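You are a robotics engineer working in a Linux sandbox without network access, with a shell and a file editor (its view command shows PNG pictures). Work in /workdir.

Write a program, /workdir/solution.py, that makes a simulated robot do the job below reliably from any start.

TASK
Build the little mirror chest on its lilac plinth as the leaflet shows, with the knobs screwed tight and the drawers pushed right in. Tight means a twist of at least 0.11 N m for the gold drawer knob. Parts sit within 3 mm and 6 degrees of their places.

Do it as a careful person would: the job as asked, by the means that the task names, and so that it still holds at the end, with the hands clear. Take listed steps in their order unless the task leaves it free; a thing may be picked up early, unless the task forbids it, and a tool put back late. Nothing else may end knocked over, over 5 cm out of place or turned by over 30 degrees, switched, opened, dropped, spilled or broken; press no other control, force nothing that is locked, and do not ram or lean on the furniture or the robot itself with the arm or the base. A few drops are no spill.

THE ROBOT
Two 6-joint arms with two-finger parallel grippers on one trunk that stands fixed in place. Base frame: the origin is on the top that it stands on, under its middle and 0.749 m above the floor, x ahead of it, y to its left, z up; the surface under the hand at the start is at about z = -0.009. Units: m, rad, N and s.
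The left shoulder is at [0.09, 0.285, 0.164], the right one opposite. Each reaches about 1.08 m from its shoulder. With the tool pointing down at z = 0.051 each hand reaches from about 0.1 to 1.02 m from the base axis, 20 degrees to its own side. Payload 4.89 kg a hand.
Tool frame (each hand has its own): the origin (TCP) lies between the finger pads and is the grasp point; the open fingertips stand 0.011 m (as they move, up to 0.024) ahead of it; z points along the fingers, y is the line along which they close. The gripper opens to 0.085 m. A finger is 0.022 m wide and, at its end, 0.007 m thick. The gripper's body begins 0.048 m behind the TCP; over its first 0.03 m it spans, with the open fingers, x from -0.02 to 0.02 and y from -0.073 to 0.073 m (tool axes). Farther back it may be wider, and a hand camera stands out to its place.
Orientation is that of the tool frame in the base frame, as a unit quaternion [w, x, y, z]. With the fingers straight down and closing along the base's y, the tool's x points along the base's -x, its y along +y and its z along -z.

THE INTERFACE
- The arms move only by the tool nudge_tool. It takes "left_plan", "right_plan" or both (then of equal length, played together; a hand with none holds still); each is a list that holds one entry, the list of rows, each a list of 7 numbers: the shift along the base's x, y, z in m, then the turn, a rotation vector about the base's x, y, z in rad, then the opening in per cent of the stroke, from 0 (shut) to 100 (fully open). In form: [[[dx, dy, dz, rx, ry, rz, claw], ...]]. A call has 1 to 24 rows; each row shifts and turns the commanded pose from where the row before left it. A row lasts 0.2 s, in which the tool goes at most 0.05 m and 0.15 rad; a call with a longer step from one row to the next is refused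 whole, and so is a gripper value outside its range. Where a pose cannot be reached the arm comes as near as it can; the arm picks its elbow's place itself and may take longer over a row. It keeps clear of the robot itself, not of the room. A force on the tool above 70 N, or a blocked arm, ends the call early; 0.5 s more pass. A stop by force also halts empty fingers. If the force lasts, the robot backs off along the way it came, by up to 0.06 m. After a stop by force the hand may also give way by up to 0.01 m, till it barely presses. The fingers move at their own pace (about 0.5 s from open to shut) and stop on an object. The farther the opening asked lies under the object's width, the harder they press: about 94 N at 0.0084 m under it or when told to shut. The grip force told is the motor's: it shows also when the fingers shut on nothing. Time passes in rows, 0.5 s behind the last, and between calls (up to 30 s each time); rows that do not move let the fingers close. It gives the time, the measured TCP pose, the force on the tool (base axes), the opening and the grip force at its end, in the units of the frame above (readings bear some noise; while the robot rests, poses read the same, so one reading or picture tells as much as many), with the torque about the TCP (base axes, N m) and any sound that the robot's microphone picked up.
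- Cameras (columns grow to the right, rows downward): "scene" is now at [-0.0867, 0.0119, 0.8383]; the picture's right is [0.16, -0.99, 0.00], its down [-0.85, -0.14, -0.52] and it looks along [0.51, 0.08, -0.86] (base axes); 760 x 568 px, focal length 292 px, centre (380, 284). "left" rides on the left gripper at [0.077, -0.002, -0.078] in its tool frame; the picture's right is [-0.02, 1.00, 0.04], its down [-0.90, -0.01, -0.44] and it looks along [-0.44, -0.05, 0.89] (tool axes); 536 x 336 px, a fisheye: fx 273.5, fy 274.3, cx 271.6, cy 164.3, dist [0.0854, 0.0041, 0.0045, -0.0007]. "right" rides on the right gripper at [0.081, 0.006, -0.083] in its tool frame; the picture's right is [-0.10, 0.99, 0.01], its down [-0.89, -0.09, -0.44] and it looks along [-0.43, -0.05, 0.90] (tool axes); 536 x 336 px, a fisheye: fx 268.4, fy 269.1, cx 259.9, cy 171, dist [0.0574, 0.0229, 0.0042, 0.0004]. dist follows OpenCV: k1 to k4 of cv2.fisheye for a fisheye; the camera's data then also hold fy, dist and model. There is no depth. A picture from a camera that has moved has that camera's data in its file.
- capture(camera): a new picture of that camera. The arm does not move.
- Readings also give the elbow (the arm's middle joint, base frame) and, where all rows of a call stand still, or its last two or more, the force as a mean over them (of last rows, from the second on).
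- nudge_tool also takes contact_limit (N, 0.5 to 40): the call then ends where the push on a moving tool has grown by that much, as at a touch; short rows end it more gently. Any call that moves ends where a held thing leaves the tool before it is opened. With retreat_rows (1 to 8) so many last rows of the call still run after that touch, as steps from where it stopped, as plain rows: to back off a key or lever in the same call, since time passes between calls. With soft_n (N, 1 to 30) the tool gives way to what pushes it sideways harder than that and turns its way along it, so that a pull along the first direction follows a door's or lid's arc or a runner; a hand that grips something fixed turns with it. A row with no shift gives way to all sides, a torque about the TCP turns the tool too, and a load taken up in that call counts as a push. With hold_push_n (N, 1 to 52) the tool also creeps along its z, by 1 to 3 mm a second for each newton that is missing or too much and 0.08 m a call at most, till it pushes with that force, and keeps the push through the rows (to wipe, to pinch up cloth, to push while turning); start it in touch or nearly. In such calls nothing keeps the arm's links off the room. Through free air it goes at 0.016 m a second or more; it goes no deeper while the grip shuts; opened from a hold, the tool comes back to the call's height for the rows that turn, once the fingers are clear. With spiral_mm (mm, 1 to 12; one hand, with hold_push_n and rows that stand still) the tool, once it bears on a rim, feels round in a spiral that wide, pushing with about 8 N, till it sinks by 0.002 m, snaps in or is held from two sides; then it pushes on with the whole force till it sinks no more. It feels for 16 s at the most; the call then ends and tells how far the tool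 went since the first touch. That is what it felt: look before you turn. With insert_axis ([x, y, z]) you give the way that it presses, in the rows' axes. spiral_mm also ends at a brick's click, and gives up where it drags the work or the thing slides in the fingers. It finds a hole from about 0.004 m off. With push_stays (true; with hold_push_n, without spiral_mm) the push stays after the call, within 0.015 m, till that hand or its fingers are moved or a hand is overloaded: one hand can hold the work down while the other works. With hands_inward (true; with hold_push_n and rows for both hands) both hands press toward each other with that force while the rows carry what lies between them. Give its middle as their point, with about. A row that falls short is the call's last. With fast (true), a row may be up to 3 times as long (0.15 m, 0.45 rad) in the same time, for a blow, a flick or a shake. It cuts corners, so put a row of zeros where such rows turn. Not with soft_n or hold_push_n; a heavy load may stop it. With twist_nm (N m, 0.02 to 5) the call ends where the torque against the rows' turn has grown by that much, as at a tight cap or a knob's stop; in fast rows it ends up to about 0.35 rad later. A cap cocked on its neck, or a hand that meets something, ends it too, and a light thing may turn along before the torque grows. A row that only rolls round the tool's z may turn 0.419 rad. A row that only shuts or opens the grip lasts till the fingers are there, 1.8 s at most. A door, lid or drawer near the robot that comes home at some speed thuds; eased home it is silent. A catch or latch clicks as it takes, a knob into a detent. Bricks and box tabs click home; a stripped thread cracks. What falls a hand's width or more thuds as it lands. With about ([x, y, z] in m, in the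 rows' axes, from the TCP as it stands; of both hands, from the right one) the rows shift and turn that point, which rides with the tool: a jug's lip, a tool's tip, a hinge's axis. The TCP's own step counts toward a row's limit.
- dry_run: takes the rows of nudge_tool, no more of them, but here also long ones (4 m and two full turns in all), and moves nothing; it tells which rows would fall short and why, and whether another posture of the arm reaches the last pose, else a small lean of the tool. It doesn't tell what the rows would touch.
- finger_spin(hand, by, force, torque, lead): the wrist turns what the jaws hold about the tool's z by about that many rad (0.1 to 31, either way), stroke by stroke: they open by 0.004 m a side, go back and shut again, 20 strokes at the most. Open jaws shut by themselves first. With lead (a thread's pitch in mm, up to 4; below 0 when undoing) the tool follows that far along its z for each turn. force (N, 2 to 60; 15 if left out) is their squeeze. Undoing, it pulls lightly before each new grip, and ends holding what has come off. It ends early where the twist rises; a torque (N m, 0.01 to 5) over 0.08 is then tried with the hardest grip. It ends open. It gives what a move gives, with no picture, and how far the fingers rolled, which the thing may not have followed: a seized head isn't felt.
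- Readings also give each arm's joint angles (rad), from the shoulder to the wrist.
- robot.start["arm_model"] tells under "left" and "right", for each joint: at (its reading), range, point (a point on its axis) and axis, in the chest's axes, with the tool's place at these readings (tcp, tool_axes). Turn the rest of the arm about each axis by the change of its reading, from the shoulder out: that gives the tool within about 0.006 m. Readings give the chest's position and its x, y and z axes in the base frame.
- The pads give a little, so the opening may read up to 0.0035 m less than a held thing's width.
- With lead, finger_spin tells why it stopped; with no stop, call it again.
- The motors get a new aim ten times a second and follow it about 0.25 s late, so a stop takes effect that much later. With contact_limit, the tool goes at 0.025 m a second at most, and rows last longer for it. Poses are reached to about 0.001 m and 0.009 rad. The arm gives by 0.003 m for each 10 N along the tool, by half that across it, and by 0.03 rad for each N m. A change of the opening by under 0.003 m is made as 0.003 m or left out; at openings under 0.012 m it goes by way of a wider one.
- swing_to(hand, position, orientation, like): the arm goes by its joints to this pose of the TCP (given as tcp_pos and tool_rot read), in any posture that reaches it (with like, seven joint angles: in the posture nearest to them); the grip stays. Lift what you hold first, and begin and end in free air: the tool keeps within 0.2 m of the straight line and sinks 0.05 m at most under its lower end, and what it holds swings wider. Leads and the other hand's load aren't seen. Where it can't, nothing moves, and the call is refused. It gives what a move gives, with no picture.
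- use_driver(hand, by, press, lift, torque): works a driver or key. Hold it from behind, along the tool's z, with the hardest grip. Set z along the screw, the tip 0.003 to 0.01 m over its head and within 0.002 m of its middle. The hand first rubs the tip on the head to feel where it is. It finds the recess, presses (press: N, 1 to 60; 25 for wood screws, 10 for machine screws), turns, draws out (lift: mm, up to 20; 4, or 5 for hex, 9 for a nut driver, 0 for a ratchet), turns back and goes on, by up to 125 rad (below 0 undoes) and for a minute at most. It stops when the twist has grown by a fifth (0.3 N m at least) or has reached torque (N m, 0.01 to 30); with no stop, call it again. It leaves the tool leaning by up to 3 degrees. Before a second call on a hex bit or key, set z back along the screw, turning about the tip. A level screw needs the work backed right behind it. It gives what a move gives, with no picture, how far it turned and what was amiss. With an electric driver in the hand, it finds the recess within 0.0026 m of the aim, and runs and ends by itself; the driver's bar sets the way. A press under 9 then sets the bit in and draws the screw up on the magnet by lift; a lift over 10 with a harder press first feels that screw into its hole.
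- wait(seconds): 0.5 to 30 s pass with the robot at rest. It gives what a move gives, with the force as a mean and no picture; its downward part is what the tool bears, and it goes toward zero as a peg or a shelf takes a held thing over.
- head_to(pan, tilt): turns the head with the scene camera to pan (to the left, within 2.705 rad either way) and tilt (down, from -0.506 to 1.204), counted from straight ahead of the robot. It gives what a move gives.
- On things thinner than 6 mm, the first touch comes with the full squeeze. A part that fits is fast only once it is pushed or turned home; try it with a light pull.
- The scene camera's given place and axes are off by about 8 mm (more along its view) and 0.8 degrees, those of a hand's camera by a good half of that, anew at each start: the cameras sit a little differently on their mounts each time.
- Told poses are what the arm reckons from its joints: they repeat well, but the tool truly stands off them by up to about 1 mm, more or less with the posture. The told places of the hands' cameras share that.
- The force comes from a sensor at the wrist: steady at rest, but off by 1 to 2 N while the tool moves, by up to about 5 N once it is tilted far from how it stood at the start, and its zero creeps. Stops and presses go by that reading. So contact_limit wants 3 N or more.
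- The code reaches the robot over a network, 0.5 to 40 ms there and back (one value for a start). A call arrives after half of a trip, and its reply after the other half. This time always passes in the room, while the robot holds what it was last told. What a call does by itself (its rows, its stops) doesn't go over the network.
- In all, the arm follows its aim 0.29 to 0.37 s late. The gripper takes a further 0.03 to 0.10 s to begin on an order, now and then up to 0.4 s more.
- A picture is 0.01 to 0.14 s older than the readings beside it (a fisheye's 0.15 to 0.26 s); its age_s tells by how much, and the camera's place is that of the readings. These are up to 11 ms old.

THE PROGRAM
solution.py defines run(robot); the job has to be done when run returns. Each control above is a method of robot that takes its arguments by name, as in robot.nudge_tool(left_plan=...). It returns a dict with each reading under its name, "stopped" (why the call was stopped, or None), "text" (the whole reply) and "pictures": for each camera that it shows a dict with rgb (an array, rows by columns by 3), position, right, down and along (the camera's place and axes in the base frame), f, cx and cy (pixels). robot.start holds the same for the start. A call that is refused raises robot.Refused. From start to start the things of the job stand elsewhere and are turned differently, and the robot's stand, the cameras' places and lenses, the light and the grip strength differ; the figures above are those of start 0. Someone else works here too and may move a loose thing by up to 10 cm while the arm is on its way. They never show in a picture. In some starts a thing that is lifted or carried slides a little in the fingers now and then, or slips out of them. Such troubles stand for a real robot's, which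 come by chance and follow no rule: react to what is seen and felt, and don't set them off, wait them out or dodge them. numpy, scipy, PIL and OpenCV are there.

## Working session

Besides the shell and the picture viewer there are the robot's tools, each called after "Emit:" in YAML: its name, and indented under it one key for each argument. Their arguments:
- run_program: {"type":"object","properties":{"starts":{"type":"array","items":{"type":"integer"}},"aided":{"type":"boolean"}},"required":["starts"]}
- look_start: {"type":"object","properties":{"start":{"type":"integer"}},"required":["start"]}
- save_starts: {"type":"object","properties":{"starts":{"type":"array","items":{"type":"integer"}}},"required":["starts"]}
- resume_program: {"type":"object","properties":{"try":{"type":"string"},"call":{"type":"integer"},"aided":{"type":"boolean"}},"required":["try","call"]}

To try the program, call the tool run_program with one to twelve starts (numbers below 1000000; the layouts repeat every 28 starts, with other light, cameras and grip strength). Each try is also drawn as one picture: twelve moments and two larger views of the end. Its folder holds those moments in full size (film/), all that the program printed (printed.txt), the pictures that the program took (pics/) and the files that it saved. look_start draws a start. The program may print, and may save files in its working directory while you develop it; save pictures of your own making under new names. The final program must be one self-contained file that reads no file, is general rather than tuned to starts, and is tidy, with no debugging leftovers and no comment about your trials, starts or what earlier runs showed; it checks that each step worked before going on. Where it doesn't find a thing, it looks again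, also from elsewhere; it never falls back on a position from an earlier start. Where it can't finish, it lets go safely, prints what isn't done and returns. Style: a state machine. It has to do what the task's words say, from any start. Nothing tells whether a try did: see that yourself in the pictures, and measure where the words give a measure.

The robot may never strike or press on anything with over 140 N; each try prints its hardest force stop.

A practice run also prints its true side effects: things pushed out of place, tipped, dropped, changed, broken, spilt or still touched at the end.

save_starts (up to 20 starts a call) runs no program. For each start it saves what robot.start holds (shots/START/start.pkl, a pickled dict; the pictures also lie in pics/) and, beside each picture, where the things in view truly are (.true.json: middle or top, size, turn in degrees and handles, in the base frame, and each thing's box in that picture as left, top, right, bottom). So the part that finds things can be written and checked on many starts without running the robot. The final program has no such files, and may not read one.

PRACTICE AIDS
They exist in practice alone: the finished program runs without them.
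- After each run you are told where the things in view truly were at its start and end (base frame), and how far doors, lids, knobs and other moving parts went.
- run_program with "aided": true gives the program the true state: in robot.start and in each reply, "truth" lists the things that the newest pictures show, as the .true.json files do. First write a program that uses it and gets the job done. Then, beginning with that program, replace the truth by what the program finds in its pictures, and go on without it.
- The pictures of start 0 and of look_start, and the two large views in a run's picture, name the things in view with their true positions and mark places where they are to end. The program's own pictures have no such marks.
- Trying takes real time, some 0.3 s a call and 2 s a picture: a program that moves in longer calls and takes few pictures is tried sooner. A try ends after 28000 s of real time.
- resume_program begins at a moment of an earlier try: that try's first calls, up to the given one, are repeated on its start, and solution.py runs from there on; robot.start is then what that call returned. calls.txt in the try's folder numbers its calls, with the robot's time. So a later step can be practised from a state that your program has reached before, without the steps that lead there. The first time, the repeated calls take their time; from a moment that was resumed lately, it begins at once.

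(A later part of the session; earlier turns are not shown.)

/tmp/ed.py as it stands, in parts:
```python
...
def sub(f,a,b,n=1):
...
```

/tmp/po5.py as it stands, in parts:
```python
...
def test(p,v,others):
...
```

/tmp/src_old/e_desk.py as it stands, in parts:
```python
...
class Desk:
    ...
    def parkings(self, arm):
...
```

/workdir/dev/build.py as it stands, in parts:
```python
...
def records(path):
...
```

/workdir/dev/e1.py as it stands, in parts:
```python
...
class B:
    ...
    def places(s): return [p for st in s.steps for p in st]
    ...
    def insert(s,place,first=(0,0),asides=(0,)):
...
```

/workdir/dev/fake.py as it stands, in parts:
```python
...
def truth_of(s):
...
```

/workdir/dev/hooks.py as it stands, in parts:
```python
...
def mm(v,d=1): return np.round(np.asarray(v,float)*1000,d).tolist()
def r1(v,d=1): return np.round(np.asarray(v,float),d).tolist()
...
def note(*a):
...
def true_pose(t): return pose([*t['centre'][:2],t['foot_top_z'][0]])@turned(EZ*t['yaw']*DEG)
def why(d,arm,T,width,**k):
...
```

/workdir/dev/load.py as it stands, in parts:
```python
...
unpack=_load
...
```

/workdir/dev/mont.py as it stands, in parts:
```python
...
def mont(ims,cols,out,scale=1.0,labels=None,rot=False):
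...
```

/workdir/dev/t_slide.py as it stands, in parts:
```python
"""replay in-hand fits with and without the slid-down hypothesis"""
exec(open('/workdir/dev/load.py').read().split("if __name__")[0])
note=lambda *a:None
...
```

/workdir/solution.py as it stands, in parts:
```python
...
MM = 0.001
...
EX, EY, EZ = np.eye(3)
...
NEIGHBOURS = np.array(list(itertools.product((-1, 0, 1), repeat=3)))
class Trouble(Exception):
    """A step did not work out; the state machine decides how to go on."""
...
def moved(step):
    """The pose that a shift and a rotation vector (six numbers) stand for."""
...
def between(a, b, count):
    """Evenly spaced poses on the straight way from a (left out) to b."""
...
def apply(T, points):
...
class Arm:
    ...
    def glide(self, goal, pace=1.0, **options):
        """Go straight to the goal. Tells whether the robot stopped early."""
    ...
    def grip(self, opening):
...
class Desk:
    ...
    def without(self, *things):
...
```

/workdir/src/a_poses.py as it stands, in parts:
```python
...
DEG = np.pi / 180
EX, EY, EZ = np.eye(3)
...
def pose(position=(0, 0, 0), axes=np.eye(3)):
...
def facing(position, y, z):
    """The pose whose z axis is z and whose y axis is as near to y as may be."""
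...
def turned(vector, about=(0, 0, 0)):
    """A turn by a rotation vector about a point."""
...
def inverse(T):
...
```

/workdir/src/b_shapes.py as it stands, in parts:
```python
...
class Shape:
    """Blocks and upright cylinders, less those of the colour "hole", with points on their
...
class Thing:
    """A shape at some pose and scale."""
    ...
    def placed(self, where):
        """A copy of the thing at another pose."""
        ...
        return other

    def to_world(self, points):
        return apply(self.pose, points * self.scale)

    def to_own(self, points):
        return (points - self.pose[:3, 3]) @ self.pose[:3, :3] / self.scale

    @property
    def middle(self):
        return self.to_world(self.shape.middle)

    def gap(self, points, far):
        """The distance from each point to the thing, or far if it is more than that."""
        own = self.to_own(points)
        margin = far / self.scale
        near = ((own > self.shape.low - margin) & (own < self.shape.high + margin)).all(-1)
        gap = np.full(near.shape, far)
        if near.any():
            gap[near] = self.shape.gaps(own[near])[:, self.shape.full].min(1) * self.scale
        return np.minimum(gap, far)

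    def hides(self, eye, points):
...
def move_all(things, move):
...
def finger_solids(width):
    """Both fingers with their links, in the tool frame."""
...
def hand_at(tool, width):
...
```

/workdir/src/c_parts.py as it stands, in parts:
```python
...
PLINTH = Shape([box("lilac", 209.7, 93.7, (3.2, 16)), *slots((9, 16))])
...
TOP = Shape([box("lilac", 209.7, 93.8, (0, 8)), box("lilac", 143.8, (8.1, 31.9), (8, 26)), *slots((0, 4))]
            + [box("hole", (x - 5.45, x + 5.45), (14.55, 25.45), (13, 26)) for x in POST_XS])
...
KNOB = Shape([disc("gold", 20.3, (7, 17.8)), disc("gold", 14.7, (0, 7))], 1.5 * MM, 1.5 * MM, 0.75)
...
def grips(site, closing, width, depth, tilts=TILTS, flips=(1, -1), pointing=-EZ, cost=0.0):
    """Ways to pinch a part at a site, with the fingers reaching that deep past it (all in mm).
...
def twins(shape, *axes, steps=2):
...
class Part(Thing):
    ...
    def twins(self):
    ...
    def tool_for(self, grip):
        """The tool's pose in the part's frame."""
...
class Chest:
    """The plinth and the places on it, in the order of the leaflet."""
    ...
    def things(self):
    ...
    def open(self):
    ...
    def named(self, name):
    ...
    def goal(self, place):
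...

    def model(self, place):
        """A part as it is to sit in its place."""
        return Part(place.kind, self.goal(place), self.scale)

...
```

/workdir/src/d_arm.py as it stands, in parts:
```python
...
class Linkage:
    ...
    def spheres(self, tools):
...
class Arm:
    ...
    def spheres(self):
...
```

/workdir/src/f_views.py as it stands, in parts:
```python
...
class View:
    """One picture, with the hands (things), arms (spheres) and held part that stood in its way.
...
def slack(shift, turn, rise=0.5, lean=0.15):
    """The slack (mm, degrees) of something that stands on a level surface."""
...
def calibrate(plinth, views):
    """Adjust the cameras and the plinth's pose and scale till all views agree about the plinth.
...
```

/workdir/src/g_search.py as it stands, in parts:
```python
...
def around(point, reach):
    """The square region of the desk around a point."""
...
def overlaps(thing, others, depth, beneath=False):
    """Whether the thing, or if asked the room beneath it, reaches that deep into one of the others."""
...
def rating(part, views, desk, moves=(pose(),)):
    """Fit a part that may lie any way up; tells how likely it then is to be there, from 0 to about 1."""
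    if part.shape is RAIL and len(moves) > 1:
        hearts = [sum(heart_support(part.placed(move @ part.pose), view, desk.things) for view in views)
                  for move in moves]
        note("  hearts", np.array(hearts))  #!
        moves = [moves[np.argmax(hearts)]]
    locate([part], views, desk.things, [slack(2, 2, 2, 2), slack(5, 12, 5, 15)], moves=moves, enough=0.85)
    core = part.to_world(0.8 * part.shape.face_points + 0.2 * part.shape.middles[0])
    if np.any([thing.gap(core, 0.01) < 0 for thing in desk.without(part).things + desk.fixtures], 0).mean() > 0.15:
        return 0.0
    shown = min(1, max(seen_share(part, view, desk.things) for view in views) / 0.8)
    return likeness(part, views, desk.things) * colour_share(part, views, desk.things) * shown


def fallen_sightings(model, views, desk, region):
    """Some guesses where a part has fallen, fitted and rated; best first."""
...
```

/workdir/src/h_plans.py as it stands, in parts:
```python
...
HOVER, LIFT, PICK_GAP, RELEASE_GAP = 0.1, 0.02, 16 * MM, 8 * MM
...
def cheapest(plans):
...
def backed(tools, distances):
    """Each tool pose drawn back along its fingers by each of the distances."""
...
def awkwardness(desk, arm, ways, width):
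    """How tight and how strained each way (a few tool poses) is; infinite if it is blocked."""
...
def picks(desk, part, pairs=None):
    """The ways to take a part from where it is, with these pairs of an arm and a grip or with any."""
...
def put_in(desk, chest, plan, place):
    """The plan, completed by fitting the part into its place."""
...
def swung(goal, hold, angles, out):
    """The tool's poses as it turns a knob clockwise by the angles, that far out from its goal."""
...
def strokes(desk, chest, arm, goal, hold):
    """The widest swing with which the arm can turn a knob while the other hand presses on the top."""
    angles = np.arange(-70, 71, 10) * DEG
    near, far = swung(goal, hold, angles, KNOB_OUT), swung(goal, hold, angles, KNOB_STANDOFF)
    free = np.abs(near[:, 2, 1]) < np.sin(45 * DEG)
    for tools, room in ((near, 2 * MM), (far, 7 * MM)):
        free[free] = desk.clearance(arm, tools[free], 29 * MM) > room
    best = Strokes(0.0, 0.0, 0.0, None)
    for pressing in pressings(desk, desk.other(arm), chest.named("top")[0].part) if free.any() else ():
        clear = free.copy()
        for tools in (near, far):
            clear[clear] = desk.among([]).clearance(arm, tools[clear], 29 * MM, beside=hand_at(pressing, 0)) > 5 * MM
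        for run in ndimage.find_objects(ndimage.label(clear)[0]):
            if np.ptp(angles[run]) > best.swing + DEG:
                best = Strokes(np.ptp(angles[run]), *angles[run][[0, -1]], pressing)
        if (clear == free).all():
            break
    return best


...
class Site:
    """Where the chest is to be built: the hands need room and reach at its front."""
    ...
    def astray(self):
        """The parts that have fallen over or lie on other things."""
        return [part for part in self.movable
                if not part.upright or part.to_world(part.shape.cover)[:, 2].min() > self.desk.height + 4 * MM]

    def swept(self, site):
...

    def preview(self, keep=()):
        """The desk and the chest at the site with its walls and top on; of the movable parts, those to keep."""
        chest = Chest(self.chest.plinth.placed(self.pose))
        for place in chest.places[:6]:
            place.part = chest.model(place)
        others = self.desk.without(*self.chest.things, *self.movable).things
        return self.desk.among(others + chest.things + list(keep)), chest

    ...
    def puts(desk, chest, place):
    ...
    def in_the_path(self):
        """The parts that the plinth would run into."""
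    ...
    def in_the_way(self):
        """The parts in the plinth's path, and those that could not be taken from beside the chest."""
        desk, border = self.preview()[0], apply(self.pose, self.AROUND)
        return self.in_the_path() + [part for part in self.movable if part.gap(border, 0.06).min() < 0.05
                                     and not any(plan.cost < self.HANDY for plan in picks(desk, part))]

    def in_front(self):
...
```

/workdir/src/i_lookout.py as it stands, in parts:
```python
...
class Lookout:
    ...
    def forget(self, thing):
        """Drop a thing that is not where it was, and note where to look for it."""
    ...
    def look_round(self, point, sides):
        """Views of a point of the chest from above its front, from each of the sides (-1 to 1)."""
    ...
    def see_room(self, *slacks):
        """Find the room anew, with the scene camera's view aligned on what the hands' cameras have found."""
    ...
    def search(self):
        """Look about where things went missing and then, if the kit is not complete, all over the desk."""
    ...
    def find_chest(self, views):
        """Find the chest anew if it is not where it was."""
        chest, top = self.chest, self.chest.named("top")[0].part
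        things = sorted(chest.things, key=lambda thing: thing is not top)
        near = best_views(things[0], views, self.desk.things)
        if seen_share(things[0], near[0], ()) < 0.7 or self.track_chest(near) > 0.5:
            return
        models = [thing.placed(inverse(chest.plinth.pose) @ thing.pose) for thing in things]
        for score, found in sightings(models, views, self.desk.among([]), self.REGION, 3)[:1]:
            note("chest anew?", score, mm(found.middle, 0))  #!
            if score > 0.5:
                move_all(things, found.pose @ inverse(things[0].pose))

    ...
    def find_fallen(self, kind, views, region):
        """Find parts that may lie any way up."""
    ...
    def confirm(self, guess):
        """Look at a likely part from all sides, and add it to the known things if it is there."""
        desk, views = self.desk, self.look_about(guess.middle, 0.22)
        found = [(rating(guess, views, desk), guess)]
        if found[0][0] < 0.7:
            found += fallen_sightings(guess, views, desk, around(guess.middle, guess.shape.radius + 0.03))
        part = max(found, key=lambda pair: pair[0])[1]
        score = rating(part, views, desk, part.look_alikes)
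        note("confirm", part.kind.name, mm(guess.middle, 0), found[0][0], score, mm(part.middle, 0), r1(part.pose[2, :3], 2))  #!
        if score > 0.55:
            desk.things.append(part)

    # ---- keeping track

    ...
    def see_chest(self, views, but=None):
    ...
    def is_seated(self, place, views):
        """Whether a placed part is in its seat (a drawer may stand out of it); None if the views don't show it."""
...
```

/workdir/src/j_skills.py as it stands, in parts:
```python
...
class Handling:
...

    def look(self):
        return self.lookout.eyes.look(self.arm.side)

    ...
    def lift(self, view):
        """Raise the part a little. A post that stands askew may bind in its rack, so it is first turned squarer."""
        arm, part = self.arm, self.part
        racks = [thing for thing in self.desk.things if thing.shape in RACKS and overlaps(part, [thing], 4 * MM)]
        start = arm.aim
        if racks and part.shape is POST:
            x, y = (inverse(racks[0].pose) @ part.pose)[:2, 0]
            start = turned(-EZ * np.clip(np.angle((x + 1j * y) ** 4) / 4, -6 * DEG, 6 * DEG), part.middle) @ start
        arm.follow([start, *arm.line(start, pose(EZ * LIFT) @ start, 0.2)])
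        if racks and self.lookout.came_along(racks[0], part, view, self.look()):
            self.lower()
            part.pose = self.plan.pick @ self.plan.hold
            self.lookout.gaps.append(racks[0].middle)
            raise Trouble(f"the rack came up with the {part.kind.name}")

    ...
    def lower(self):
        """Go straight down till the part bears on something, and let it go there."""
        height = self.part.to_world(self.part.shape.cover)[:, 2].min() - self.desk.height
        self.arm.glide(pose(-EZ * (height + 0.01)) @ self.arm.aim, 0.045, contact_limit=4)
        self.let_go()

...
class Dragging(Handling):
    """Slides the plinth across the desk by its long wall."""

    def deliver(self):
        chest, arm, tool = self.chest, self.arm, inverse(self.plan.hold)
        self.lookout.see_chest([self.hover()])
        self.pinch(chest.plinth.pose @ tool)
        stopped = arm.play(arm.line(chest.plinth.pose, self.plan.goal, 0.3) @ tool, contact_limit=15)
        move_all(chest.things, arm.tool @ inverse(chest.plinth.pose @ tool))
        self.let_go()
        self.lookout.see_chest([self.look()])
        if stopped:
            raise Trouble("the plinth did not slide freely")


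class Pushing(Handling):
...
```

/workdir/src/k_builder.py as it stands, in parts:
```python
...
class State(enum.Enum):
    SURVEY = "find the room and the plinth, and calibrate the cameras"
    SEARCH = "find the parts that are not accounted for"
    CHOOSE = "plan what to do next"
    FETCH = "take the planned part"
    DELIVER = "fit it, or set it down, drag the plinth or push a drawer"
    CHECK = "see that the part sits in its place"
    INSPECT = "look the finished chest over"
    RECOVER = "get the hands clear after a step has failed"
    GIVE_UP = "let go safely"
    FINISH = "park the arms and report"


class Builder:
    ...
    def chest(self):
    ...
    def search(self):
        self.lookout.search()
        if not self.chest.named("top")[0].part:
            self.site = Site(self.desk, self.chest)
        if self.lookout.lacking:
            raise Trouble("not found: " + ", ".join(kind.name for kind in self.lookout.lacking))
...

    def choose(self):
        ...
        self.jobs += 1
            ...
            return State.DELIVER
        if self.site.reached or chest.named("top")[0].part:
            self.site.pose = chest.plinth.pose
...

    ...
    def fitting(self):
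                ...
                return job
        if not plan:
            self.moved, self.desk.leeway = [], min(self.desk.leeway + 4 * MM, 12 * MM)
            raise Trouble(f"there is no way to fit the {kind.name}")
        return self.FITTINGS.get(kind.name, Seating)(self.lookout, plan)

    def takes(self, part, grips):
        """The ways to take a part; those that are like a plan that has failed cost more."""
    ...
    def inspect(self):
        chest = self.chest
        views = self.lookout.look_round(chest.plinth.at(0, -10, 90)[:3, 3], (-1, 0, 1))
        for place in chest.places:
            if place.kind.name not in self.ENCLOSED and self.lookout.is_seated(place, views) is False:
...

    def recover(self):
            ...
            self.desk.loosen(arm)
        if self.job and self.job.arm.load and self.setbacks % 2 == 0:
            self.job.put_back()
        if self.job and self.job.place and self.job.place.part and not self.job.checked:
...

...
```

```bash
cd /workdir; cat dev/fake.py dev/fakes.sh; ls shots | tr '\n' ' '
```

```text
"""Kinematic stand-in for the robot: python3 dev/fake.py START..."""
import os; os.environ['OMP_NUM_THREADS']='1'
import pickle,json,sys,glob,runpy,os,numpy as np
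from scipy.spatial.transform import Rotation
def truth_of(s):
    T=[]
    for f in sorted(glob.glob(f'/workdir/shots/{s}/pics/*.true.json'))[::-1]:
        for t in json.load(open(f))['things']:
            if not any(t['name']==u['name'] and t['centre']==u['centre'] for u in T): T.append(t)
    return T
class Fake:
    class Refused(Exception): pass
    def __init__(s,start,G):
        s.start=pickle.load(open(f'/workdir/shots/{start}/start.pkl','rb')); s.start['truth']=truth_of(start); s.r=dict(s.start); s.G=G; s.calls=0; s.pics=0
        s.L={h:G['Linkage'](s.start['arm_model'][h],s.start['chest position']) for h in('left','right')}
    def out(s): s.calls+=1; return {k:v for k,v in s.r.items() if k not in('pictures','arm_model')}
    def nudge_tool(s,**k):
        for h in s.L:
            for row in k.get(h+'_plan',[[]])[0]:
                assert len(k[h+'_plan'][0])<=24 and np.linalg.norm(row[:3])<=.05 and np.linalg.norm(row[3:6])<=.15,row
                s.r[h+'_tcp_pos']=np.array(s.r[h+'_tcp_pos'])+row[:3]; R=Rotation.from_rotvec(row[3:6])*Rotation.from_quat(np.roll(s.r[h+'_tool_rot'],-1)); s.r[h+'_tool_rot']=np.roll(R.as_quat(),1)
                q,m=s.L[h].solve(s.G['pose'](s.r[h+'_tcp_pos'],R.as_matrix())[None]); q=np.insert(q[0],2,0)
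                assert m[0]>-.05 and np.abs(q-s.r[h+'_joint angles']).max()<.8,(m,q)
                s.r[h+'_joint angles']=q; s.r[h+'_grip_width']=max(row[6]*.000853,min(s.floor(h),s.r[h+'_grip_width'])); s.r[h+'_wrist_force']=[0,0,k.get('hold_push_n',0)]; s.r['time']+=.2
        s.r['time']+=.5; return s.out()
    def wait(s,seconds): s.r['time']+=seconds; return s.out()
    def head_to(s,**k): return s.out()
    def capture(s,camera): s.pics+=1; return dict(pictures={camera:s.start['pictures'][camera]},stopped=None)
def stubs(G,f,start):
    from types import SimpleNamespace as N
    g=N(**G); T=truth_of(start); t=[t for t in T if 'plinth' in t['name']][0]; sc=t['size'][0]/.21
    things=[g.Thing(g.PLINTH,g.true_pose(t),sc)]+[g.Part(g.KINDS[n],g.true_pose(t),sc) for t in T for k,n in g.TRUE.items() if k in t['name']]
    by={p.kind.name:p for p in things[1:]}; lw=by['long wall']; side=np.sign(lw.to_own(by['short wall'].middle)[1]); W,P=g.RACKS
    things+=[g.Thing(W,lw.at(0,side*54.7,-5)@g.turned(g.EZ*np.pi*(side<0)),sc),g.Thing(P,by['pane'].at(0,0,-5),sc)]
    rng=np.random.default_rng(int(start))
    while sum(t.shape is g.KNOB for t in things)<3:
        k=g.Part(g.KINDS['knob'],g.pose((rng.uniform(.2,.42),rng.uniform(-.3,0),things[0].pose[2,3])),sc)
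        if not g.overlaps(k,things,-.035): things.append(k)
    def sightings(models,views,desk,*a):
        return [(1.,t.placed(t.pose)) for t in things if t.shape is models[0].shape and not g.overlaps(t,[o for o in desk.things if o.shape is t.shape],0)]
    G.update(sightings=sightings,fit=lambda *a,**k:np.ones(50),edge_support=lambda *a:np.ones(50),colour_share=lambda *a:1.,calibrate=lambda p,v:setattr(p,'pose',things[0].pose) or np.zeros(len(v)),likely_spots=lambda *a:[(1,things[0].pose)],best_views=lambda t,v,*a:v[:1],seen_share=lambda *a:1.,opening_support=lambda *a:1.,rating=lambda *a:1.)
    room=G['find_room']; e=g.Eyes(g.Link(f),[g.Arm(g.Link(f),s) for s in g.SIDES]); v=e.view('scene'); G['find_room']=lambda view,h:room(v,h)
    def floor(h):
        j=G['_S']['b'].job
        return j.span if j and j.arm.side==h and G['_S'].get('state') in('FETCH','DELIVER','RECOVER') else 0
    f.floor=floor; n=[0]
    def wrench(s): n[0]+=1; return np.r_[0,n[0]*2.,n[0]*2.,0,0,.3*(s.arm.opening<s.arm.span)]
    g.Screwing.wrench=wrench; g.Eyes.look=G['_look']
if __name__=='__main__':
    import time,traceback
    for st in sys.argv[1:]:
        d=f'/workdir/runs/fake{st}'; os.system(f'rm -rf {d}; mkdir -p {d}'); os.chdir(d); G={}; exec(compile(open('/workdir/solution.py').read(),'/workdir/solution.py','exec'),G); t0=time.time()
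        f=Fake(st,G)
        try: stubs(G,f,st); G['run'](f)
        except Exception: print(traceback.format_exc(-3))
        print('start',st,'t',round(f.r['time']),'calls',f.calls,'pics',f.pics,'cpu',round(time.time()-t0))
#!/bin/bash
# run the stand-in on several starts, two at a time
cd /workdir; python3 dev/build.py dev
echo "$@" | tr ' ' '\n' | xargs -P2 -I{} sh -c 'python3 dev/fake.py {} > /tmp/f{}.txt 2>&1'
for s in "$@"; do echo "$(tail -1 /tmp/f$s.txt) | $(grep -h ' plan ' runs/fake$s/log.txt | awk '$4=="Handling"{printf "%s ",$5} $4=="Dragging"{printf "DRAG "}') | $(head -n -1 /tmp/f$s.txt | uniq -c | cut -c7-62 | tr '\n' ';')"; done
0 1 10 12 13 14 15 16 17 18 19 2 20 21 22 23 24 25 26 27 3 39 4 5 6 60 68 7 75 8 9 
```

```bash
cd /workdir; bash dev/fakes.sh 68 75 60; grep -h " site" runs/fake68/log.txt runs/fake75/log.txt; grep -h "plan Screwing\|strokes" runs/fake68/log.txt | uniq | cut -c1-80; cat > /tmp/a.py <<'E'
exec(open('/workdir/dev/load.py').read().split("if __name__")[0])
for s in records('runs/fake68/states.pkl'):
    b=unpack(s[2],None)
    if s[1]=='CHOOSE' and b.chest and sum(bool(p.part) for p in b.chest.named('knob'))==2: break
c,d=b.chest,b.desk; print(mm(c.plinth.pose[:3,3]),np.arctan2(c.plinth.pose[1,0],c.plinth.pose[0,0])/DEG,c.scale); pl=c.open[0]
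for x,y,a in((None,)*3,(.295,.110,-2),(.295,.11,0),(.29,.11,-2),(.28,.11,-2),(.295,.12,-2)):
    if x: move_all(c.things,pose((x,y,d.height))@turned(EZ*a*DEG)@inverse(c.plinth.pose))
    print(x,y,a,[round(p.cost,1) for p in Site.puts(d,c,pl)])
    for arm in d.arms:
        g=pl.kind.grips[0]; m=c.model(pl); T=c.goal(pl)@pose(EZ*.005)@m.twins@m.tool_for(g); T=T[T[:,2,2].argmin()]
        print('   ',[why(d,arm,t,.029) for t in swung(c.goal(pl),inverse(T)@c.goal(pl)@pose(EZ*.005),np.array([-40,-20,0,20,40])*DEG,.024)],why(d,arm,pose(c.goal(pl)[:3,2]*.08)@T,.029))
E
python3 /tmp/a.py
```

```text
start 68 t 985 calls 653 pics 146 cpu 67 | DRAG drawer drawer  | 1 The chest is built.;
start 75 t 1052 calls 689 pics 156 cpu 120 | drawer rail knob DRAG  | 1 The chest is built.;
start 60 t 963 calls 655 pics 152 cpu 50 | DRAG knob  | 1 The chest is built.;
   88 #88 site [58.4, 3.9, 0.0, -0.0, -0.0, -147.0] 10.74 []
   89 #89 site [161.7, 42.7, 0.0, 0.0, 0.0, -63.0] 13.24 ['drawer', 'rail', 'knob', 'drawer', 'rail']
  499 #421 plan Screwing knob right 4.51 tilt 55.0
  521 #434   strokes [70.0, -60.0, 10.0]
  608 #503 plan Screwing knob right 5.37 tilt 55.0
  628 #516   strokes [80.0, -70.0, 10.0]
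  717 #585 plan Screwing knob right 6.24 tilt 55.0
  742 #599   strokes [80.0, -40.0, 40.0]
[290.0, 110.0, -6.0] -3.999999999999973 1.0095238095238095
None None None [inf, inf, inf, 1.7, 4.5, inf]
    ['desk[419] 12', 'desk[419] 16', 'drawer[0] 23', 'desk[382] 16', 'post-arm[27] 8'] desk[382] 23
    ['desk[419] 12', 'desk[419] 16', 'drawer[0] 23', 'desk[382] 16', 'post-arm[27] 8'] desk[382] 23
0.295 0.11 -2 [inf, inf, inf, 1.6, 4.4, inf]
    ['desk[419] 12', 'desk[419] 16', 'drawer[0] 23', 'desk[382] 16', 'desk[382] 12'] post-arm[27] 22
    ['desk[419] 12', 'desk[419] 16', 'drawer[0] 23', 'desk[382] 16', 'desk[382] 12'] post-arm[27] 22
0.295 0.11 0 [inf, inf, inf, 1.5, 5.0, inf]
    ['desk[419] 12', 'desk[419] 16', 'drawer[0] 23', 'desk[382] 16', 'desk[382] 12'] post[0] 17
    ['desk[419] 12', 'desk[419] 16', 'drawer[0] 23', 'desk[382] 16', 'desk[382] 12'] post[0] 17
0.29 0.11 -2 [inf, inf, inf, 1.6, 4.4, inf]
    ['desk[419] 12', 'desk[419] 16', 'drawer[0] 23', 'desk[382] 16', 'desk[382] 12'] desk[382] 23
    ['desk[419] 12', 'desk[419] 16', 'drawer[0] 23', 'desk[382] 16', 'desk[382] 12'] desk[382] 23
0.28 0.11 -2 [inf, inf, inf, 1.7, 4.5, inf]
    ['desk[419] 12', 'desk[419] 16', 'drawer[0] 23', 'desk[382] 16', 'post-arm[27] 10'] desk[382] 23
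    ['desk[419] 12', 'desk[419] 16', 'drawer[0] 23', 'desk[382] 16', 'post-arm[27] 10'] desk[382] 23
0.295 0.12 -2 [inf, inf, inf, 1.5, 4.3, inf]
    ['desk[419] 12', 'desk[419] 16', 'drawer[0] 23', 'desk[382] 16', 'desk[382] 12'] desk[382] 23
    ['desk[419] 12', 'desk[419] 16', 'drawer[0] 23', 'desk[382] 16', 'desk[382] 12'] desk[382] 23
```

```bash
cd /workdir; python3 - <<'E'
import glob,json,numpy as np
n=lambda f:int(f.split('/')[-1].split('_')[0])
F=sorted([f for f in glob.glob('runs/044_start68/pics/*.json') if 'true' not in f],key=n); o=[]
for f in F:
    j=json.load(open(f)); p,a=np.array(j['position']),np.array(j['along']); q=p-a*p[2]/min(a[2],-.3)
    if n(f)>300: o.append('%d%s(%d,%d)'%(n(f),f.split('_')[-1][0],q[0]*100,q[1]*100))
print(' '.join(o))
E
ls runs/044_start68/film runs/044_start68/pics | grep "scene\|s.png" | tr '\n' ' '
```

```text
304l(39,11) 309l(46,34) 317l(31,22) 320l(31,4) 323l(31,13) 328r(29,20) 333l(29,13) 335r(29,20) 345l(32,13) 351l(34,16) 354l(24,17) 358l(15,-24) 368l(23,4) 371l(23,3) 376l(23,6) 382l(23,6) 385l(23,5) 392l(23,6) 396l(13,-38) 411l(29,-38) 414l(14,-53) 424l(29,4) 427l(29,3) 432l(29,6) 438l(29,6) 441l(29,5) 447l(29,6) 451l(18,-22) 465l(12,-23) 468l(16,-42) 480r(32,0) 483r(32,0) 486r(32,0) 489r(32,-1) 493r(32,-1) 496r(22,-13) 499r(22,-17) 502r(24,-14) 505r(22,-13) 508r(20,-14) 511r(34,-14) 515r(36,-17) 518r(36,-12) 521r(33,-12) 524r(32,-16) 527r(25,-10) 543r(43,-26) 546r(21,-19) 556r(21,-19) 559r(21,-18) 562r(21,-19) 566r(21,-19) 569r(22,-19) 572r(21,-26) 575r(23,-26) 579l(21,-25) 585r(17,-26) 588r(21,-30) 591r(19,-26) 600r(35,5) 603l(40,4) 607r(35,-1) 610l(40,4) 616r(35,1) 622r(35,12) 626r(35,1) 632r(36,16) 635r(31,-21) 647r(20,2) 653r(22,3) 868r(24,13) 872r(25,9) 875r(19,10) 879r(34,-14) 890r(27,1) 897r(28,3) 1039r(32,14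) 1043r(32,9) 1046r(26,9) 1050l(29,7) 1059l(29,6) 1063l(13,-4) 1076l(12,-15)
00_0s.png 01_51s.png 02_88s.png 03_179s.png 04_296s.png 05_413s.png 06_640s.png 07_833s.png 08_1028s.png 09_1266s.png 10_1480s.png 11_1768s.png 000_scene.json 000_scene.png 006_scene.json 006_scene.png 
```

View /workdir/runs/044_start68/film/11_1768s.png

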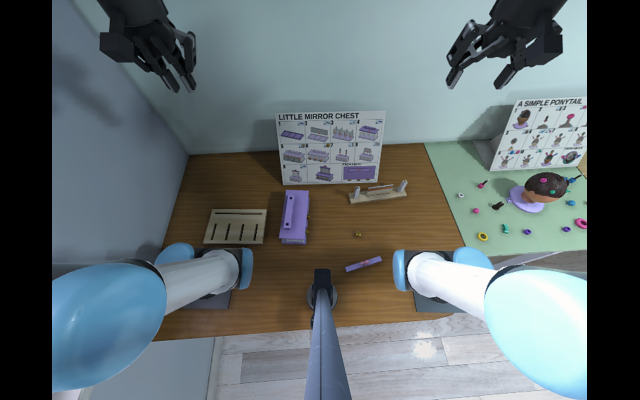

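```bash
cd /workdir; cat > dev/replay.py <<'E'
"""views from a final-build run's pics, on a builder taken from the stand-in"""
exec(open('/workdir/dev/load.py').read().split("if __name__")[0])
import json
def fake_state(start,test):
    for s in records(f'runs/fake{start}/states.pkl'):
        b=unpack(s[2],None)
        if s[1]=='CHOOSE' and b.chest and test(b): return b
def pic_views(b,run,lo,hi):
    out=[]
    for f in sorted(glob.glob(f'runs/{run}/pics/*.png'),key=lambda f:int(f.split('/')[-1].split('_')[0])):
        n,name=f.split('/')[-1][:-4].split('_')
        if not lo<=int(n)<=hi: continue
        P=json.load(open(f[:-3]+'json')); P['rgb']=cv2.imread(f)[...,::-1].copy(); T=facing(P['position'],P['down'],P['along'])
        tools=[T@inverse(b.lookout.eyes.mounts[a]) if a.side==name else b.desk.parkings[a][0] for a in b.desk.arms]
        hands=[Thing(Shape(finger_solids(.085),None),t) if a.side==name else hand_at(t,.085) for a,t in zip(b.desk.arms,tools)]
        v=View(P,b.lookout.eyes.cameras[name],hands,np.vstack([a.linkage.spheres(t)[0] for a,t in zip(b.desk.arms,tools)])); v.number=int(n); out.append(v)
    return out
def calibrated(b,run,start):
    t=[t for t in truth_of(start) if 'plinth' in t['name']][0]; p=Thing(PLINTH,true_pose(t),t['size'][0]/.21)
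    V=[v for v in pic_views(b,run,7,80) if v.picture.get('dist')][:14]; e=calibrate(p,V); print('cal',r1(e.max(),2),p.scale,mm(p.pose[:3,3]),mm(b.desk.height))
    for t in b.desk.things: t.pose=pose(EZ*(p.pose[2,3]-b.desk.height))@t.pose; t.scale=p.scale
    b.desk.height=p.pose[2,3]; b.lookout.scene=pic_views(b,run,1,8)[0]
    old=b.desk.things; b.desk.things=[p]; b.lookout.see_room(slack(32,.5,4,.3)); b.desk.things=old
E
cat > /tmp/a.py <<'E'
exec(open('/workdir/dev/replay.py').read())
b=fake_state(68,lambda b:sum(bool(p.part) for p in b.chest.named('knob'))==2); c,d,L=b.chest,b.desk,b.lookout; R='044_start68'
print(mm(d.fixtures[4].pose[:3,3]),r1(d.fixtures[4].pose[1,0],3)); calibrated(b,R,68); print(mm(d.fixtures[4].pose[:3,3]),r1(d.fixtures[4].pose[1,0],3))
move_all(c.things,pose((.295,.11,d.height))@turned(EZ*-2*DEG)@inverse(c.plinth.pose)); L.see_chest(pic_views(b,R,1039,1046))
print([round(p.cost,1) for p in Site.puts(d,c,c.open[0])])
k=[p for p in L.loose if p.shape is KNOB][0]; d.things.remove(k)
V=pic_views(b,R,496,508); L.look_about=lambda *a:V
for f in (lambda:L.find_fallen(k.kind,pic_views(b,R,480,493),around(np.array([.32,0]),.17)),):
    f(); k=d.things[-1]; print(mm(k.pose[:3,3]),r1(k.pose[2,:3],3),k.upright,[round(p.cost,1) for p in picks(d,k)],[round(put_in(d,c,t,c.open[0]).cost,1) for t in b.takes(k,k.kind.grips)]); d.things.remove(k)
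E
python3 /tmp/a.py
```

```text
[476.8, 33.3, -6.0] 0.06
cal 0.14 1.0080063890486424 [339.3, 77.2, -6.5] -6.0
room [0.85] [3.9, -2.0, 0.8, 0.1, 0.2, 0.4]
[477.1, 30.0, -6.5] 0.054
  chest 0.69 [-1.1, -1.3, -0.3, -0.0, 0.0, -0.3]
[inf, inf, inf, 1.6, 4.4, inf]
confirm knob [339.0, -158.0, 2.0] 0.96 0.95 [339.0, -158.0, 2.0] [-0.02, -0.02, 1.0]
[339.1, -158.0, -6.7] [-0.023, -0.024, 0.999] True [3.7, 3.2, 2.2, 5.6, 5.6, 3.6, 3.4, 2.3, 5.4, 5.5] [inf, inf, inf, 5.2, 7.8, inf]
```

```bash
cd /workdir; python3 - <<'E'
s=open('/tmp/a.py').read().split("V=pic_views(b,R,496")[0]
s+='''
V=pic_views(b,R,496,508); L.look_about=lambda *a:V; ims=[]
for score,g in [p for p in fallen_sightings(k,pic_views(b,R,480,493),d,around(np.array([.2,-.13]),.07)) if p[0]>.33][:3]:
    L.confirm(g); k=d.things[-1]; print(mm(k.pose[:3,3]),r1(k.pose[2,:3],3),k.upright,[round(p.cost,1) for p in picks(d,k)],[round(put_in(d,c,t,c.open[0]).cost,1) for t in b.takes(k,k.kind.grips)]); d.things.remove(k)
mont([np.asarray(v.picture['rgb']) for v in V[:3]+pic_views(b,R,527,546)],3,'my/v.png',.9,list(range(6)),True)
'''
exec(s)
E
```

```text
[476.8, 33.3, -6.0] 0.06
cal 0.14 1.0080063890486424 [339.3, 77.2, -6.5] -6.0
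room [0.85] [3.9, -2.0, 0.8, 0.1, 0.2, 0.4]
[477.1, 30.0, -6.5] 0.054
  chest 0.69 [-1.1, -1.3, -0.3, -0.0, 0.0, -0.3]
[inf, inf, inf, 1.6, 4.4, inf]
confirm knob [204.0, -220.0, 3.0] 0.25 0.39 [171.0, -269.0, 5.0] [0.99, -0.01, -0.13]
[228.8, 73.0, 31.7] [-0.001, 1.0, 0.001] False [2.3, 2.8, 6.0, 5.2, 2.8, 3.9, 8.5, 8.5] [inf, inf, 4.4, 8.3]
confirm knob [145.0, -62.0, 45.0] 0.33 0.58 [126.0, -56.0, 46.0] [0.99, 0.05, 0.16]
[117.1, -58.1, 44.1] [0.986, 0.048, 0.161] False [1.8, 2.5, 4.8, 4.8, 5.9, 5.9, 6.8, 6.8, 6.9, 6.9, 2.7, 3.0, 5.0, 4.9, 6.4, 6.5, 7.1, 7.1] [inf, inf, 4.3, 7.4]
confirm knob [241.0, -73.0, 5.0] 0.34 0.33 [261.0, -108.0, 5.0] [-0.0, -0.0, 1.0]
[292.4, 70.5, 31.6] [-0.001, 1.0, 0.001] False [2.3, 2.9, 5.7, 5.3, 2.8, 4.0, 6.5, 6.5] [inf, inf, 4.4, 8.4]
```

View /workdir/my/v.png

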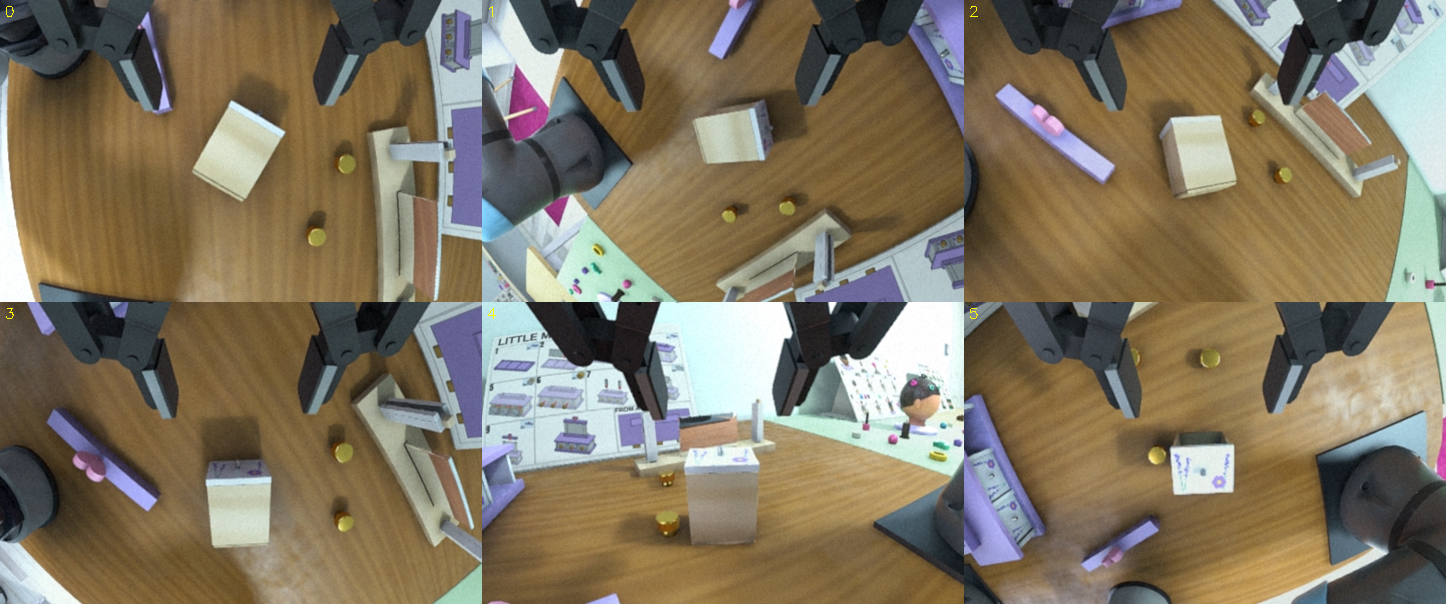

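```bash
cd /workdir; grep -H "confirm knob" runs/03[1-9]_*/log.txt runs/04*/log.txt | sed 's/runs.//; s/.log.txt: *[0-9]*//; s/confirm knob//' | awk '{print $1,$2,$7,$8,$9,$10,$13}' | sort -k3 -n | column -c 200; echo; grep -h "confirm" runs/03[1-9]_*/log.txt runs/04*/log.txt | grep -v knob | sed 's/short wall/sw/; s/long wall/lw/' | awk '$9>0.45&&$9<0.7{printf "%s:%s ",$4,$9}'; cat > /tmp/b.py <<'E'
s=open('/tmp/a.py').read().split("V=pic_views(b,R,496")[0]
s+='''
V=pic_views(b,R,511,524); L.look_about=lambda *a:V
d.things+=[k.placed(pose((.339,-.158,d.height))),k.placed(pose((.323,-.226,d.height)))]
for score,g in [p for p in fallen_sightings(k,pic_views(b,R,480,493),d,around(np.array([.32,0]),.17)) if p[0]>.33][:2]:
    L.confirm(g)
'''
exec(s)
E
python3 /tmp/b.py | tail -2
```

```text
lw:0.62 lw:0.61 lw:0.66 post:0.69 drawer:0.6 sw:0.55 sw:0.62 sw:0.62 sw:0.58 drawer:0.65 top:0.48 top:0.48 top:0.47 rail:0.56 drawer:0.6 drawer:0.67 drawer:0.68 pane:0.61 post:0.47 post:0.51 post:0.53 post:0.66 sw:0.68 pane:0.56 confirm knob [346.0, -143.0, -7.0] 0.51 0.6 [346.0, -143.0, -7.0] [0.03, 0.01, 1.0]
confirm knob [139.0, -6.0, 0.0] 0.0 0.61 [70.0, -26.0, 5.0] [-0.01, 0.95, 0.3]bash: column: command not found
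```

```bash
cd /workdir; grep -H "confirm knob" runs/02[5-9]_*/log.txt runs/03[0-9]_*/log.txt runs/04*/log.txt | sed 's/runs.//; s/.log.txt: *[0-9]*//; s/confirm knob//; s/_start/s/; s/\.0,//g; s/\.0\]/]/g' | awk '{print $7,$1,$8,$9,$10,$13";"}' | sort -n | awk '$1>0.4' | tr '\n' ' '; echo; grep -h "  part knob" runs/03[47]_*/log.txt runs/041*/log.txt | awk '{print $7}' | sort -n | head -12 | tr '\n' ' '; echo; grep -h "found knob" runs/03[47]_*/log.txt runs/041*/log.txt | grep -o "(0\.[0-9]*\|(1\.[0-9]*" | tr -d '(' | sort -n | awk '$1>.4&&$1<.9' | tr '\n' ' '
```

```text
0.43 031s2 [324 99 30] -0.36]; 0.45 031s2 [153 -94 2] 0.37]; 0.65 033s2 [216 -157 3] -0.98]; 0.71 037s34 [254 -122 2] 0.26]; 0.75 034s30 [163 51 4] 0.26]; 0.79 034s36 [86 44 4] 1]; 0.82 031s18 [118 73 9] -1]; 0.83 033s2 [217 -156 4] 0.26]; 0.83 041s52 [134 -95 7] 1]; 0.86 033s2 [216 -156 4] 0.28]; 0.89 041s70 [193 -162 6] 1]; 0.91 034s31 [156 -313 4] 1]; 0.93 037s34 [241 -60 1] -1]; 0.94 041s58 [98 -92 2] 1]; 0.97 031s2 [230 -171 3] -1]; 0.98 031s2 [230 -170 3] -1]; 0.98 033s2 [192 -159 3] -1]; 0.99 031s2 [223 -178 3] -1]; 1.01 031s2 [222 -180 3] -1]; 1.03 031s2 [229 -172 3] -1]; 1.04 031s2 [227 -176 3] -1]; 1.06 031s2 [225 -177 3] -1]; 1.07 031s2 [227 -174 3] -1]; 
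0.42 0.55 0.57 0.64 0.65 0.66 0.66 0.66 0.68 0.69 0.7 0.7 
0.41 0.41 0.42 0.43 0.44 0.44 0.45 0.45 0.47 0.48 0.48 0.49 0.51 0.51 0.52 0.53 0.57 0.62 0.63 0.66 0.7 0.71 0.74 0.75 0.76 0.77 0.78 0.78 0.79 0.8 0.8 0.8 0.8 0.8 0.8 0.82 0.82 0.82 0.83 0.83 0.83 0.84 0.84 0.84 0.84 0.84 0.85 0.85 0.85 0.86 0.86 0.86 0.87 0.87 0.87 0.87 0.87 0.88 0.88 0.89 0.89 
```

```bash
cd /workdir; cat > /tmp/e.py <<'E'
import sys; sys.path.insert(0,'dev')
from ed import sub
sub('b_shapes.py','''    def gap(self, points, far):
''','''    @property
    def bottom(self):
        return self.to_world(self.shape.cover)[:, 2].min()

    def gap(self, points, far):
''')
sub('c_parts.py','''    @property
    def open(self):
''','''    @property
    def top(self):
        return self.named("top")[0].part

    @property
    def open(self):
''')
sub('c_parts.py','''    def model(self, place):
''','''    def way_out(self, part):
        """The level shift that brings a part out from under the top's rim, or None if it is not there."""
        if not self.top or part.middle[2] > self.top.bottom:
            return None
        points, half = self.top.to_own(part.to_world(part.shape.cover))[:, :2], TOP.high[:2]
        if not (np.abs(points) < half + 4 * MM).all(1).any():
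            return None
        x, y, _ = self.top.to_own(part.middle)
        way = np.sign(x) * EX if abs(x) > half[0] else EY if y > half[1] else -EY
        return self.top.pose[:3, :3] @ way * (half @ np.abs(way[:2]) - (points @ way[:2]).min() + 12 * MM)

    def model(self, place):
''')
sub('g_search.py','''        return 0.0
    shown = min(1,''','''        return 0.0
    height = part.bottom - desk.height
    if height < -5 * MM or height > 8 * MM and not overlaps(part, desk.things + desk.fixtures, -10 * MM):
        return 0.0
    shown = min(1,''')
sub('g_search.py','''    """Fit a part that may lie any way up; tells how likely it then is to be there, from 0 to about 1."""
''','''    """Fit a part that may lie any way up; tells how likely it then is to be there, from 0 to about 1.

    It can't reach into another thing or into the desk, nor hang in the air.
    """
''')
sub('h_plans.py','chest.named("top")[0].part) if free.any()','chest.top) if free.any()')
sub('h_plans.py','''        return [part for part in self.movable
                if not part.upright or part.to_world(part.shape.cover)[:, 2].min() > self.desk.height + 4 * MM]
''','''        return [part for part in self.movable if not part.upright or part.bottom > self.desk.height + 4 * MM]
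''')
sub('h_plans.py','''    def preview(self, keep=()):
        """The desk and the chest at the site with its walls and top on; of the movable parts, those to keep."""
        chest = Chest(self.chest.plinth.placed(self.pose))
        for place in chest.places[:6]:
''','''    def preview(self, keep=(), count=6):
        """The desk and the chest at the site with its walls and top on, or with that count of its parts.

        Of the movable parts, it holds those to keep.
        """
        chest = Chest(self.chest.plinth.placed(self.pose))
        for place in chest.places[:count]:
''')
sub('h_plans.py','''        desk, border = self.preview()[0], apply(self.pose, self.AROUND)
        return self.in_the_path() + [part for part in self.movable if part.gap(border, 0.06).min() < 0.05
                                     and not any(plan.cost < self.HANDY for plan in picks(desk, part))]
''','''        border = apply(self.pose, self.AROUND)
        return self.in_the_path() + [part for part in self.movable
                                     if part.gap(border, 0.06).min() < 0.05 and self.hems_in(part)]

    def hems_in(self, part):
        """Whether a part is hard to take when its turn comes. By then the drawers have pushed the chest back a little."""
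        kinds = [place.kind for place in self.chest.places]
        desk, chest = self.preview(count=max(6, kinds.index(part.kind)))
        desk.things += [thing.placed(pose(self.pose[:3, 1] * 12 * MM) @ thing.pose) for thing in chest.things]
        return not any(plan.cost < self.HANDY for plan in picks(desk, part))

    def shunt(self, parts):
        """A plan to slide the chest a little by its top, to where one of these parts is much easier to fit, or None."""
        desk, chest, start = self.desk, self.chest, self.chest.plinth.pose
        others, rim = desk.without(*chest.things), PLINTH.cover * chest.scale
        takes = list(picks(desk, chest.top, itertools.product(desk.arms, chest.top.kind.grips)))

        def cost_at(site):
            move_all(chest.things, site @ inverse(start))
            cost = min((plan.cost for part in parts for plan in picks(desk, part)), default=np.inf)
            if cost < np.inf:
                cost += min(plan.cost for plan in self.puts(desk.without(*parts), chest, chest.open[0]))
            move_all(chest.things, start @ inverse(site))
            return cost

        plans, to_beat = [], cost_at(start) - 2
        for x, y, turn in np.vstack([NEIGHBOURS, 2.4 * NEIGHBOURS]) * [0.03, 0.03, 10 * DEG]:
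            way = np.array([start, *between(start, start @ moved((x, y, 0, 0, 0, turn)), 6)])
            gaps = np.array([thing.gap(apply(way, rim), 0.01).min(1) for thing in others.things + others.fixtures])
            if not takes or (gaps.min(1) < gaps[:, 0] - MM).any():
                continue
            tools = np.array([way @ inverse(start) @ take.pick for take in takes])
            strains = [take.cost + awkwardness(others, take.arm, np.vstack([path, *backed(path[-1], [HOVER])])[None],
                                               take.grip.width + PICK_GAP)[0] for take, path in zip(takes, tools)]
            cost, take = cost_at(way[-1]) if min(strains) < np.inf else np.inf, takes[np.argmin(strains)]
            if cost < to_beat:
                plans.append(take._replace(cost=cost + 20 * np.hypot(x, y) + 2 * abs(turn),
                                           hold=inverse(take.pick) @ start, goal=way[-1]))
        return cheapest(plans)
''')
sub('i_lookout.py','''        chest, top = self.chest, self.chest.named("top")[0].part
        things = sorted(chest.things, key=lambda thing: thing is not top)
''','''        chest = self.chest
        things = sorted(chest.things, key=lambda thing: thing is not chest.top)
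''')
sub('i_lookout.py','''        if score > 0.55:
            desk.things.append(part)
''','''        if score > 0.55:
            part.pose = pose(EZ * max(0.0, desk.height - part.bottom)) @ part.pose
            desk.things.append(part)
''')
sub('j_skills.py','''        """Raise the part a little. A post that stands askew may bind in its rack, so it is first turned squarer."""
        arm, part = self.arm, self.part
''','''        """Raise the part a little, once it is out from under the chest's top.

        A post that stands askew may bind in its rack, so it is first turned squarer.
        """
        arm, part, shift = self.arm, self.part, self.chest.way_out(self.part)
        if shift is not None:
            note("  way out", mm(shift))  #!
            self.lookout.gaps.append(self.chest.plinth.middle)
            arm.glide(pose(shift + EZ * MM) @ arm.aim, 0.12, contact_limit=8)
''')
sub('j_skills.py','''        height = self.part.to_world(self.part.shape.cover)[:, 2].min() - self.desk.height
''','''        height = self.part.bottom - self.desk.height
''')
sub('j_skills.py','''    """Slides the plinth across the desk by its long wall."""
''','''    """Slides the chest across the desk, by its long wall or by its top."""
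''')
sub('j_skills.py','''        self.lookout.see_chest([self.look()])
        if stopped:
            raise Trouble("the plinth did not slide freely")
''','''        self.lookout.see_chest([self.look()])
        self.lookout.check_top()
        if stopped:
            raise Trouble("the chest did not slide freely")
''')
s=open('src/i_lookout.py').read()
s+='''
    def check_top(self):
        """See that the top is still in its seat, as long as it could be put back there: before it bears posts."""
        chest, place = self.chest, self.chest.named("top")[0]
        if not place.part or any(post.part for post in chest.named("post")):
            return
        for sides in ((-1, 1), (-0.6, 0, 0.6)):
            if self.is_seated(place, self.look_round(place.part.middle, sides)) is not False:
                return
        place.part = None
        raise Trouble("the top has come off its seat")
'''
open('src/i_lookout.py','w').write(s)
sub('k_builder.py','''        self.lookout.search()
        if not self.chest.named("top")[0].part:
''','''        self.lookout.search()
        self.lookout.check_top()
        if not any(place.part for name in ("top", "drawer") for place in self.chest.named(name)):
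''')
sub('k_builder.py','if self.site.reached or chest.named("top")[0].part:','if self.site.reached or chest.top:')
sub('k_builder.py','''        if not plan:
            self.moved, self.desk.leeway = [], min(self.desk.leeway + 4 * MM, 12 * MM)
            raise Trouble(f"there is no way to fit the {kind.name}")
        return self.FITTINGS.get(kind.name, Seating)(self.lookout, plan)
''','''        return self.FITTINGS.get(kind.name, Seating)(self.lookout, plan) if plan else self.last_resort(parts)

    def last_resort(self, parts):
        """None of these parts can be fitted: have them found anew and, if that was no help, slide the chest."""
        plan = self.desk.leeway and self.chest.top and self.site.shunt(parts)
        if plan:
            return Dragging(self.lookout, plan)
        self.moved, self.desk.leeway = [], min(self.desk.leeway + 4 * MM, 12 * MM)
        for part in [part for part in parts if part in self.site.movable]:
            self.lookout.forget(part)
        raise Trouble(f"there is no way to fit the {self.chest.open[0].kind.name}")
''')
sub('k_builder.py','''        if self.job and self.job.arm.load and self.setbacks % 2 == 0:
''','''        if self.job and self.job.arm.load and (self.setbacks % 2 == 0 or self.job.out_of_turn):
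''')
sub('k_builder.py','drag the plinth or push a drawer','drag the chest or push a drawer')
sub('j_skills.py','''    def look(self):
''','''    @property
    def out_of_turn(self):
        """Whether an earlier step of the leaflet has come undone since the plan was made."""
        return bool(self.place) and self.chest.open[0].kind is not self.place.kind

    def look(self):
''')
E
python3 /tmp/e.py; python3 dev/build.py final; awk 'length>120{print FNR": "$0}' solution.py; grep -n "self.hold\b\|plan.hold" src/k_builder.py
```

```text
1845:         """Whether a part is hard to take when its turn comes. By then the drawers have pushed the chest back a little."""
```

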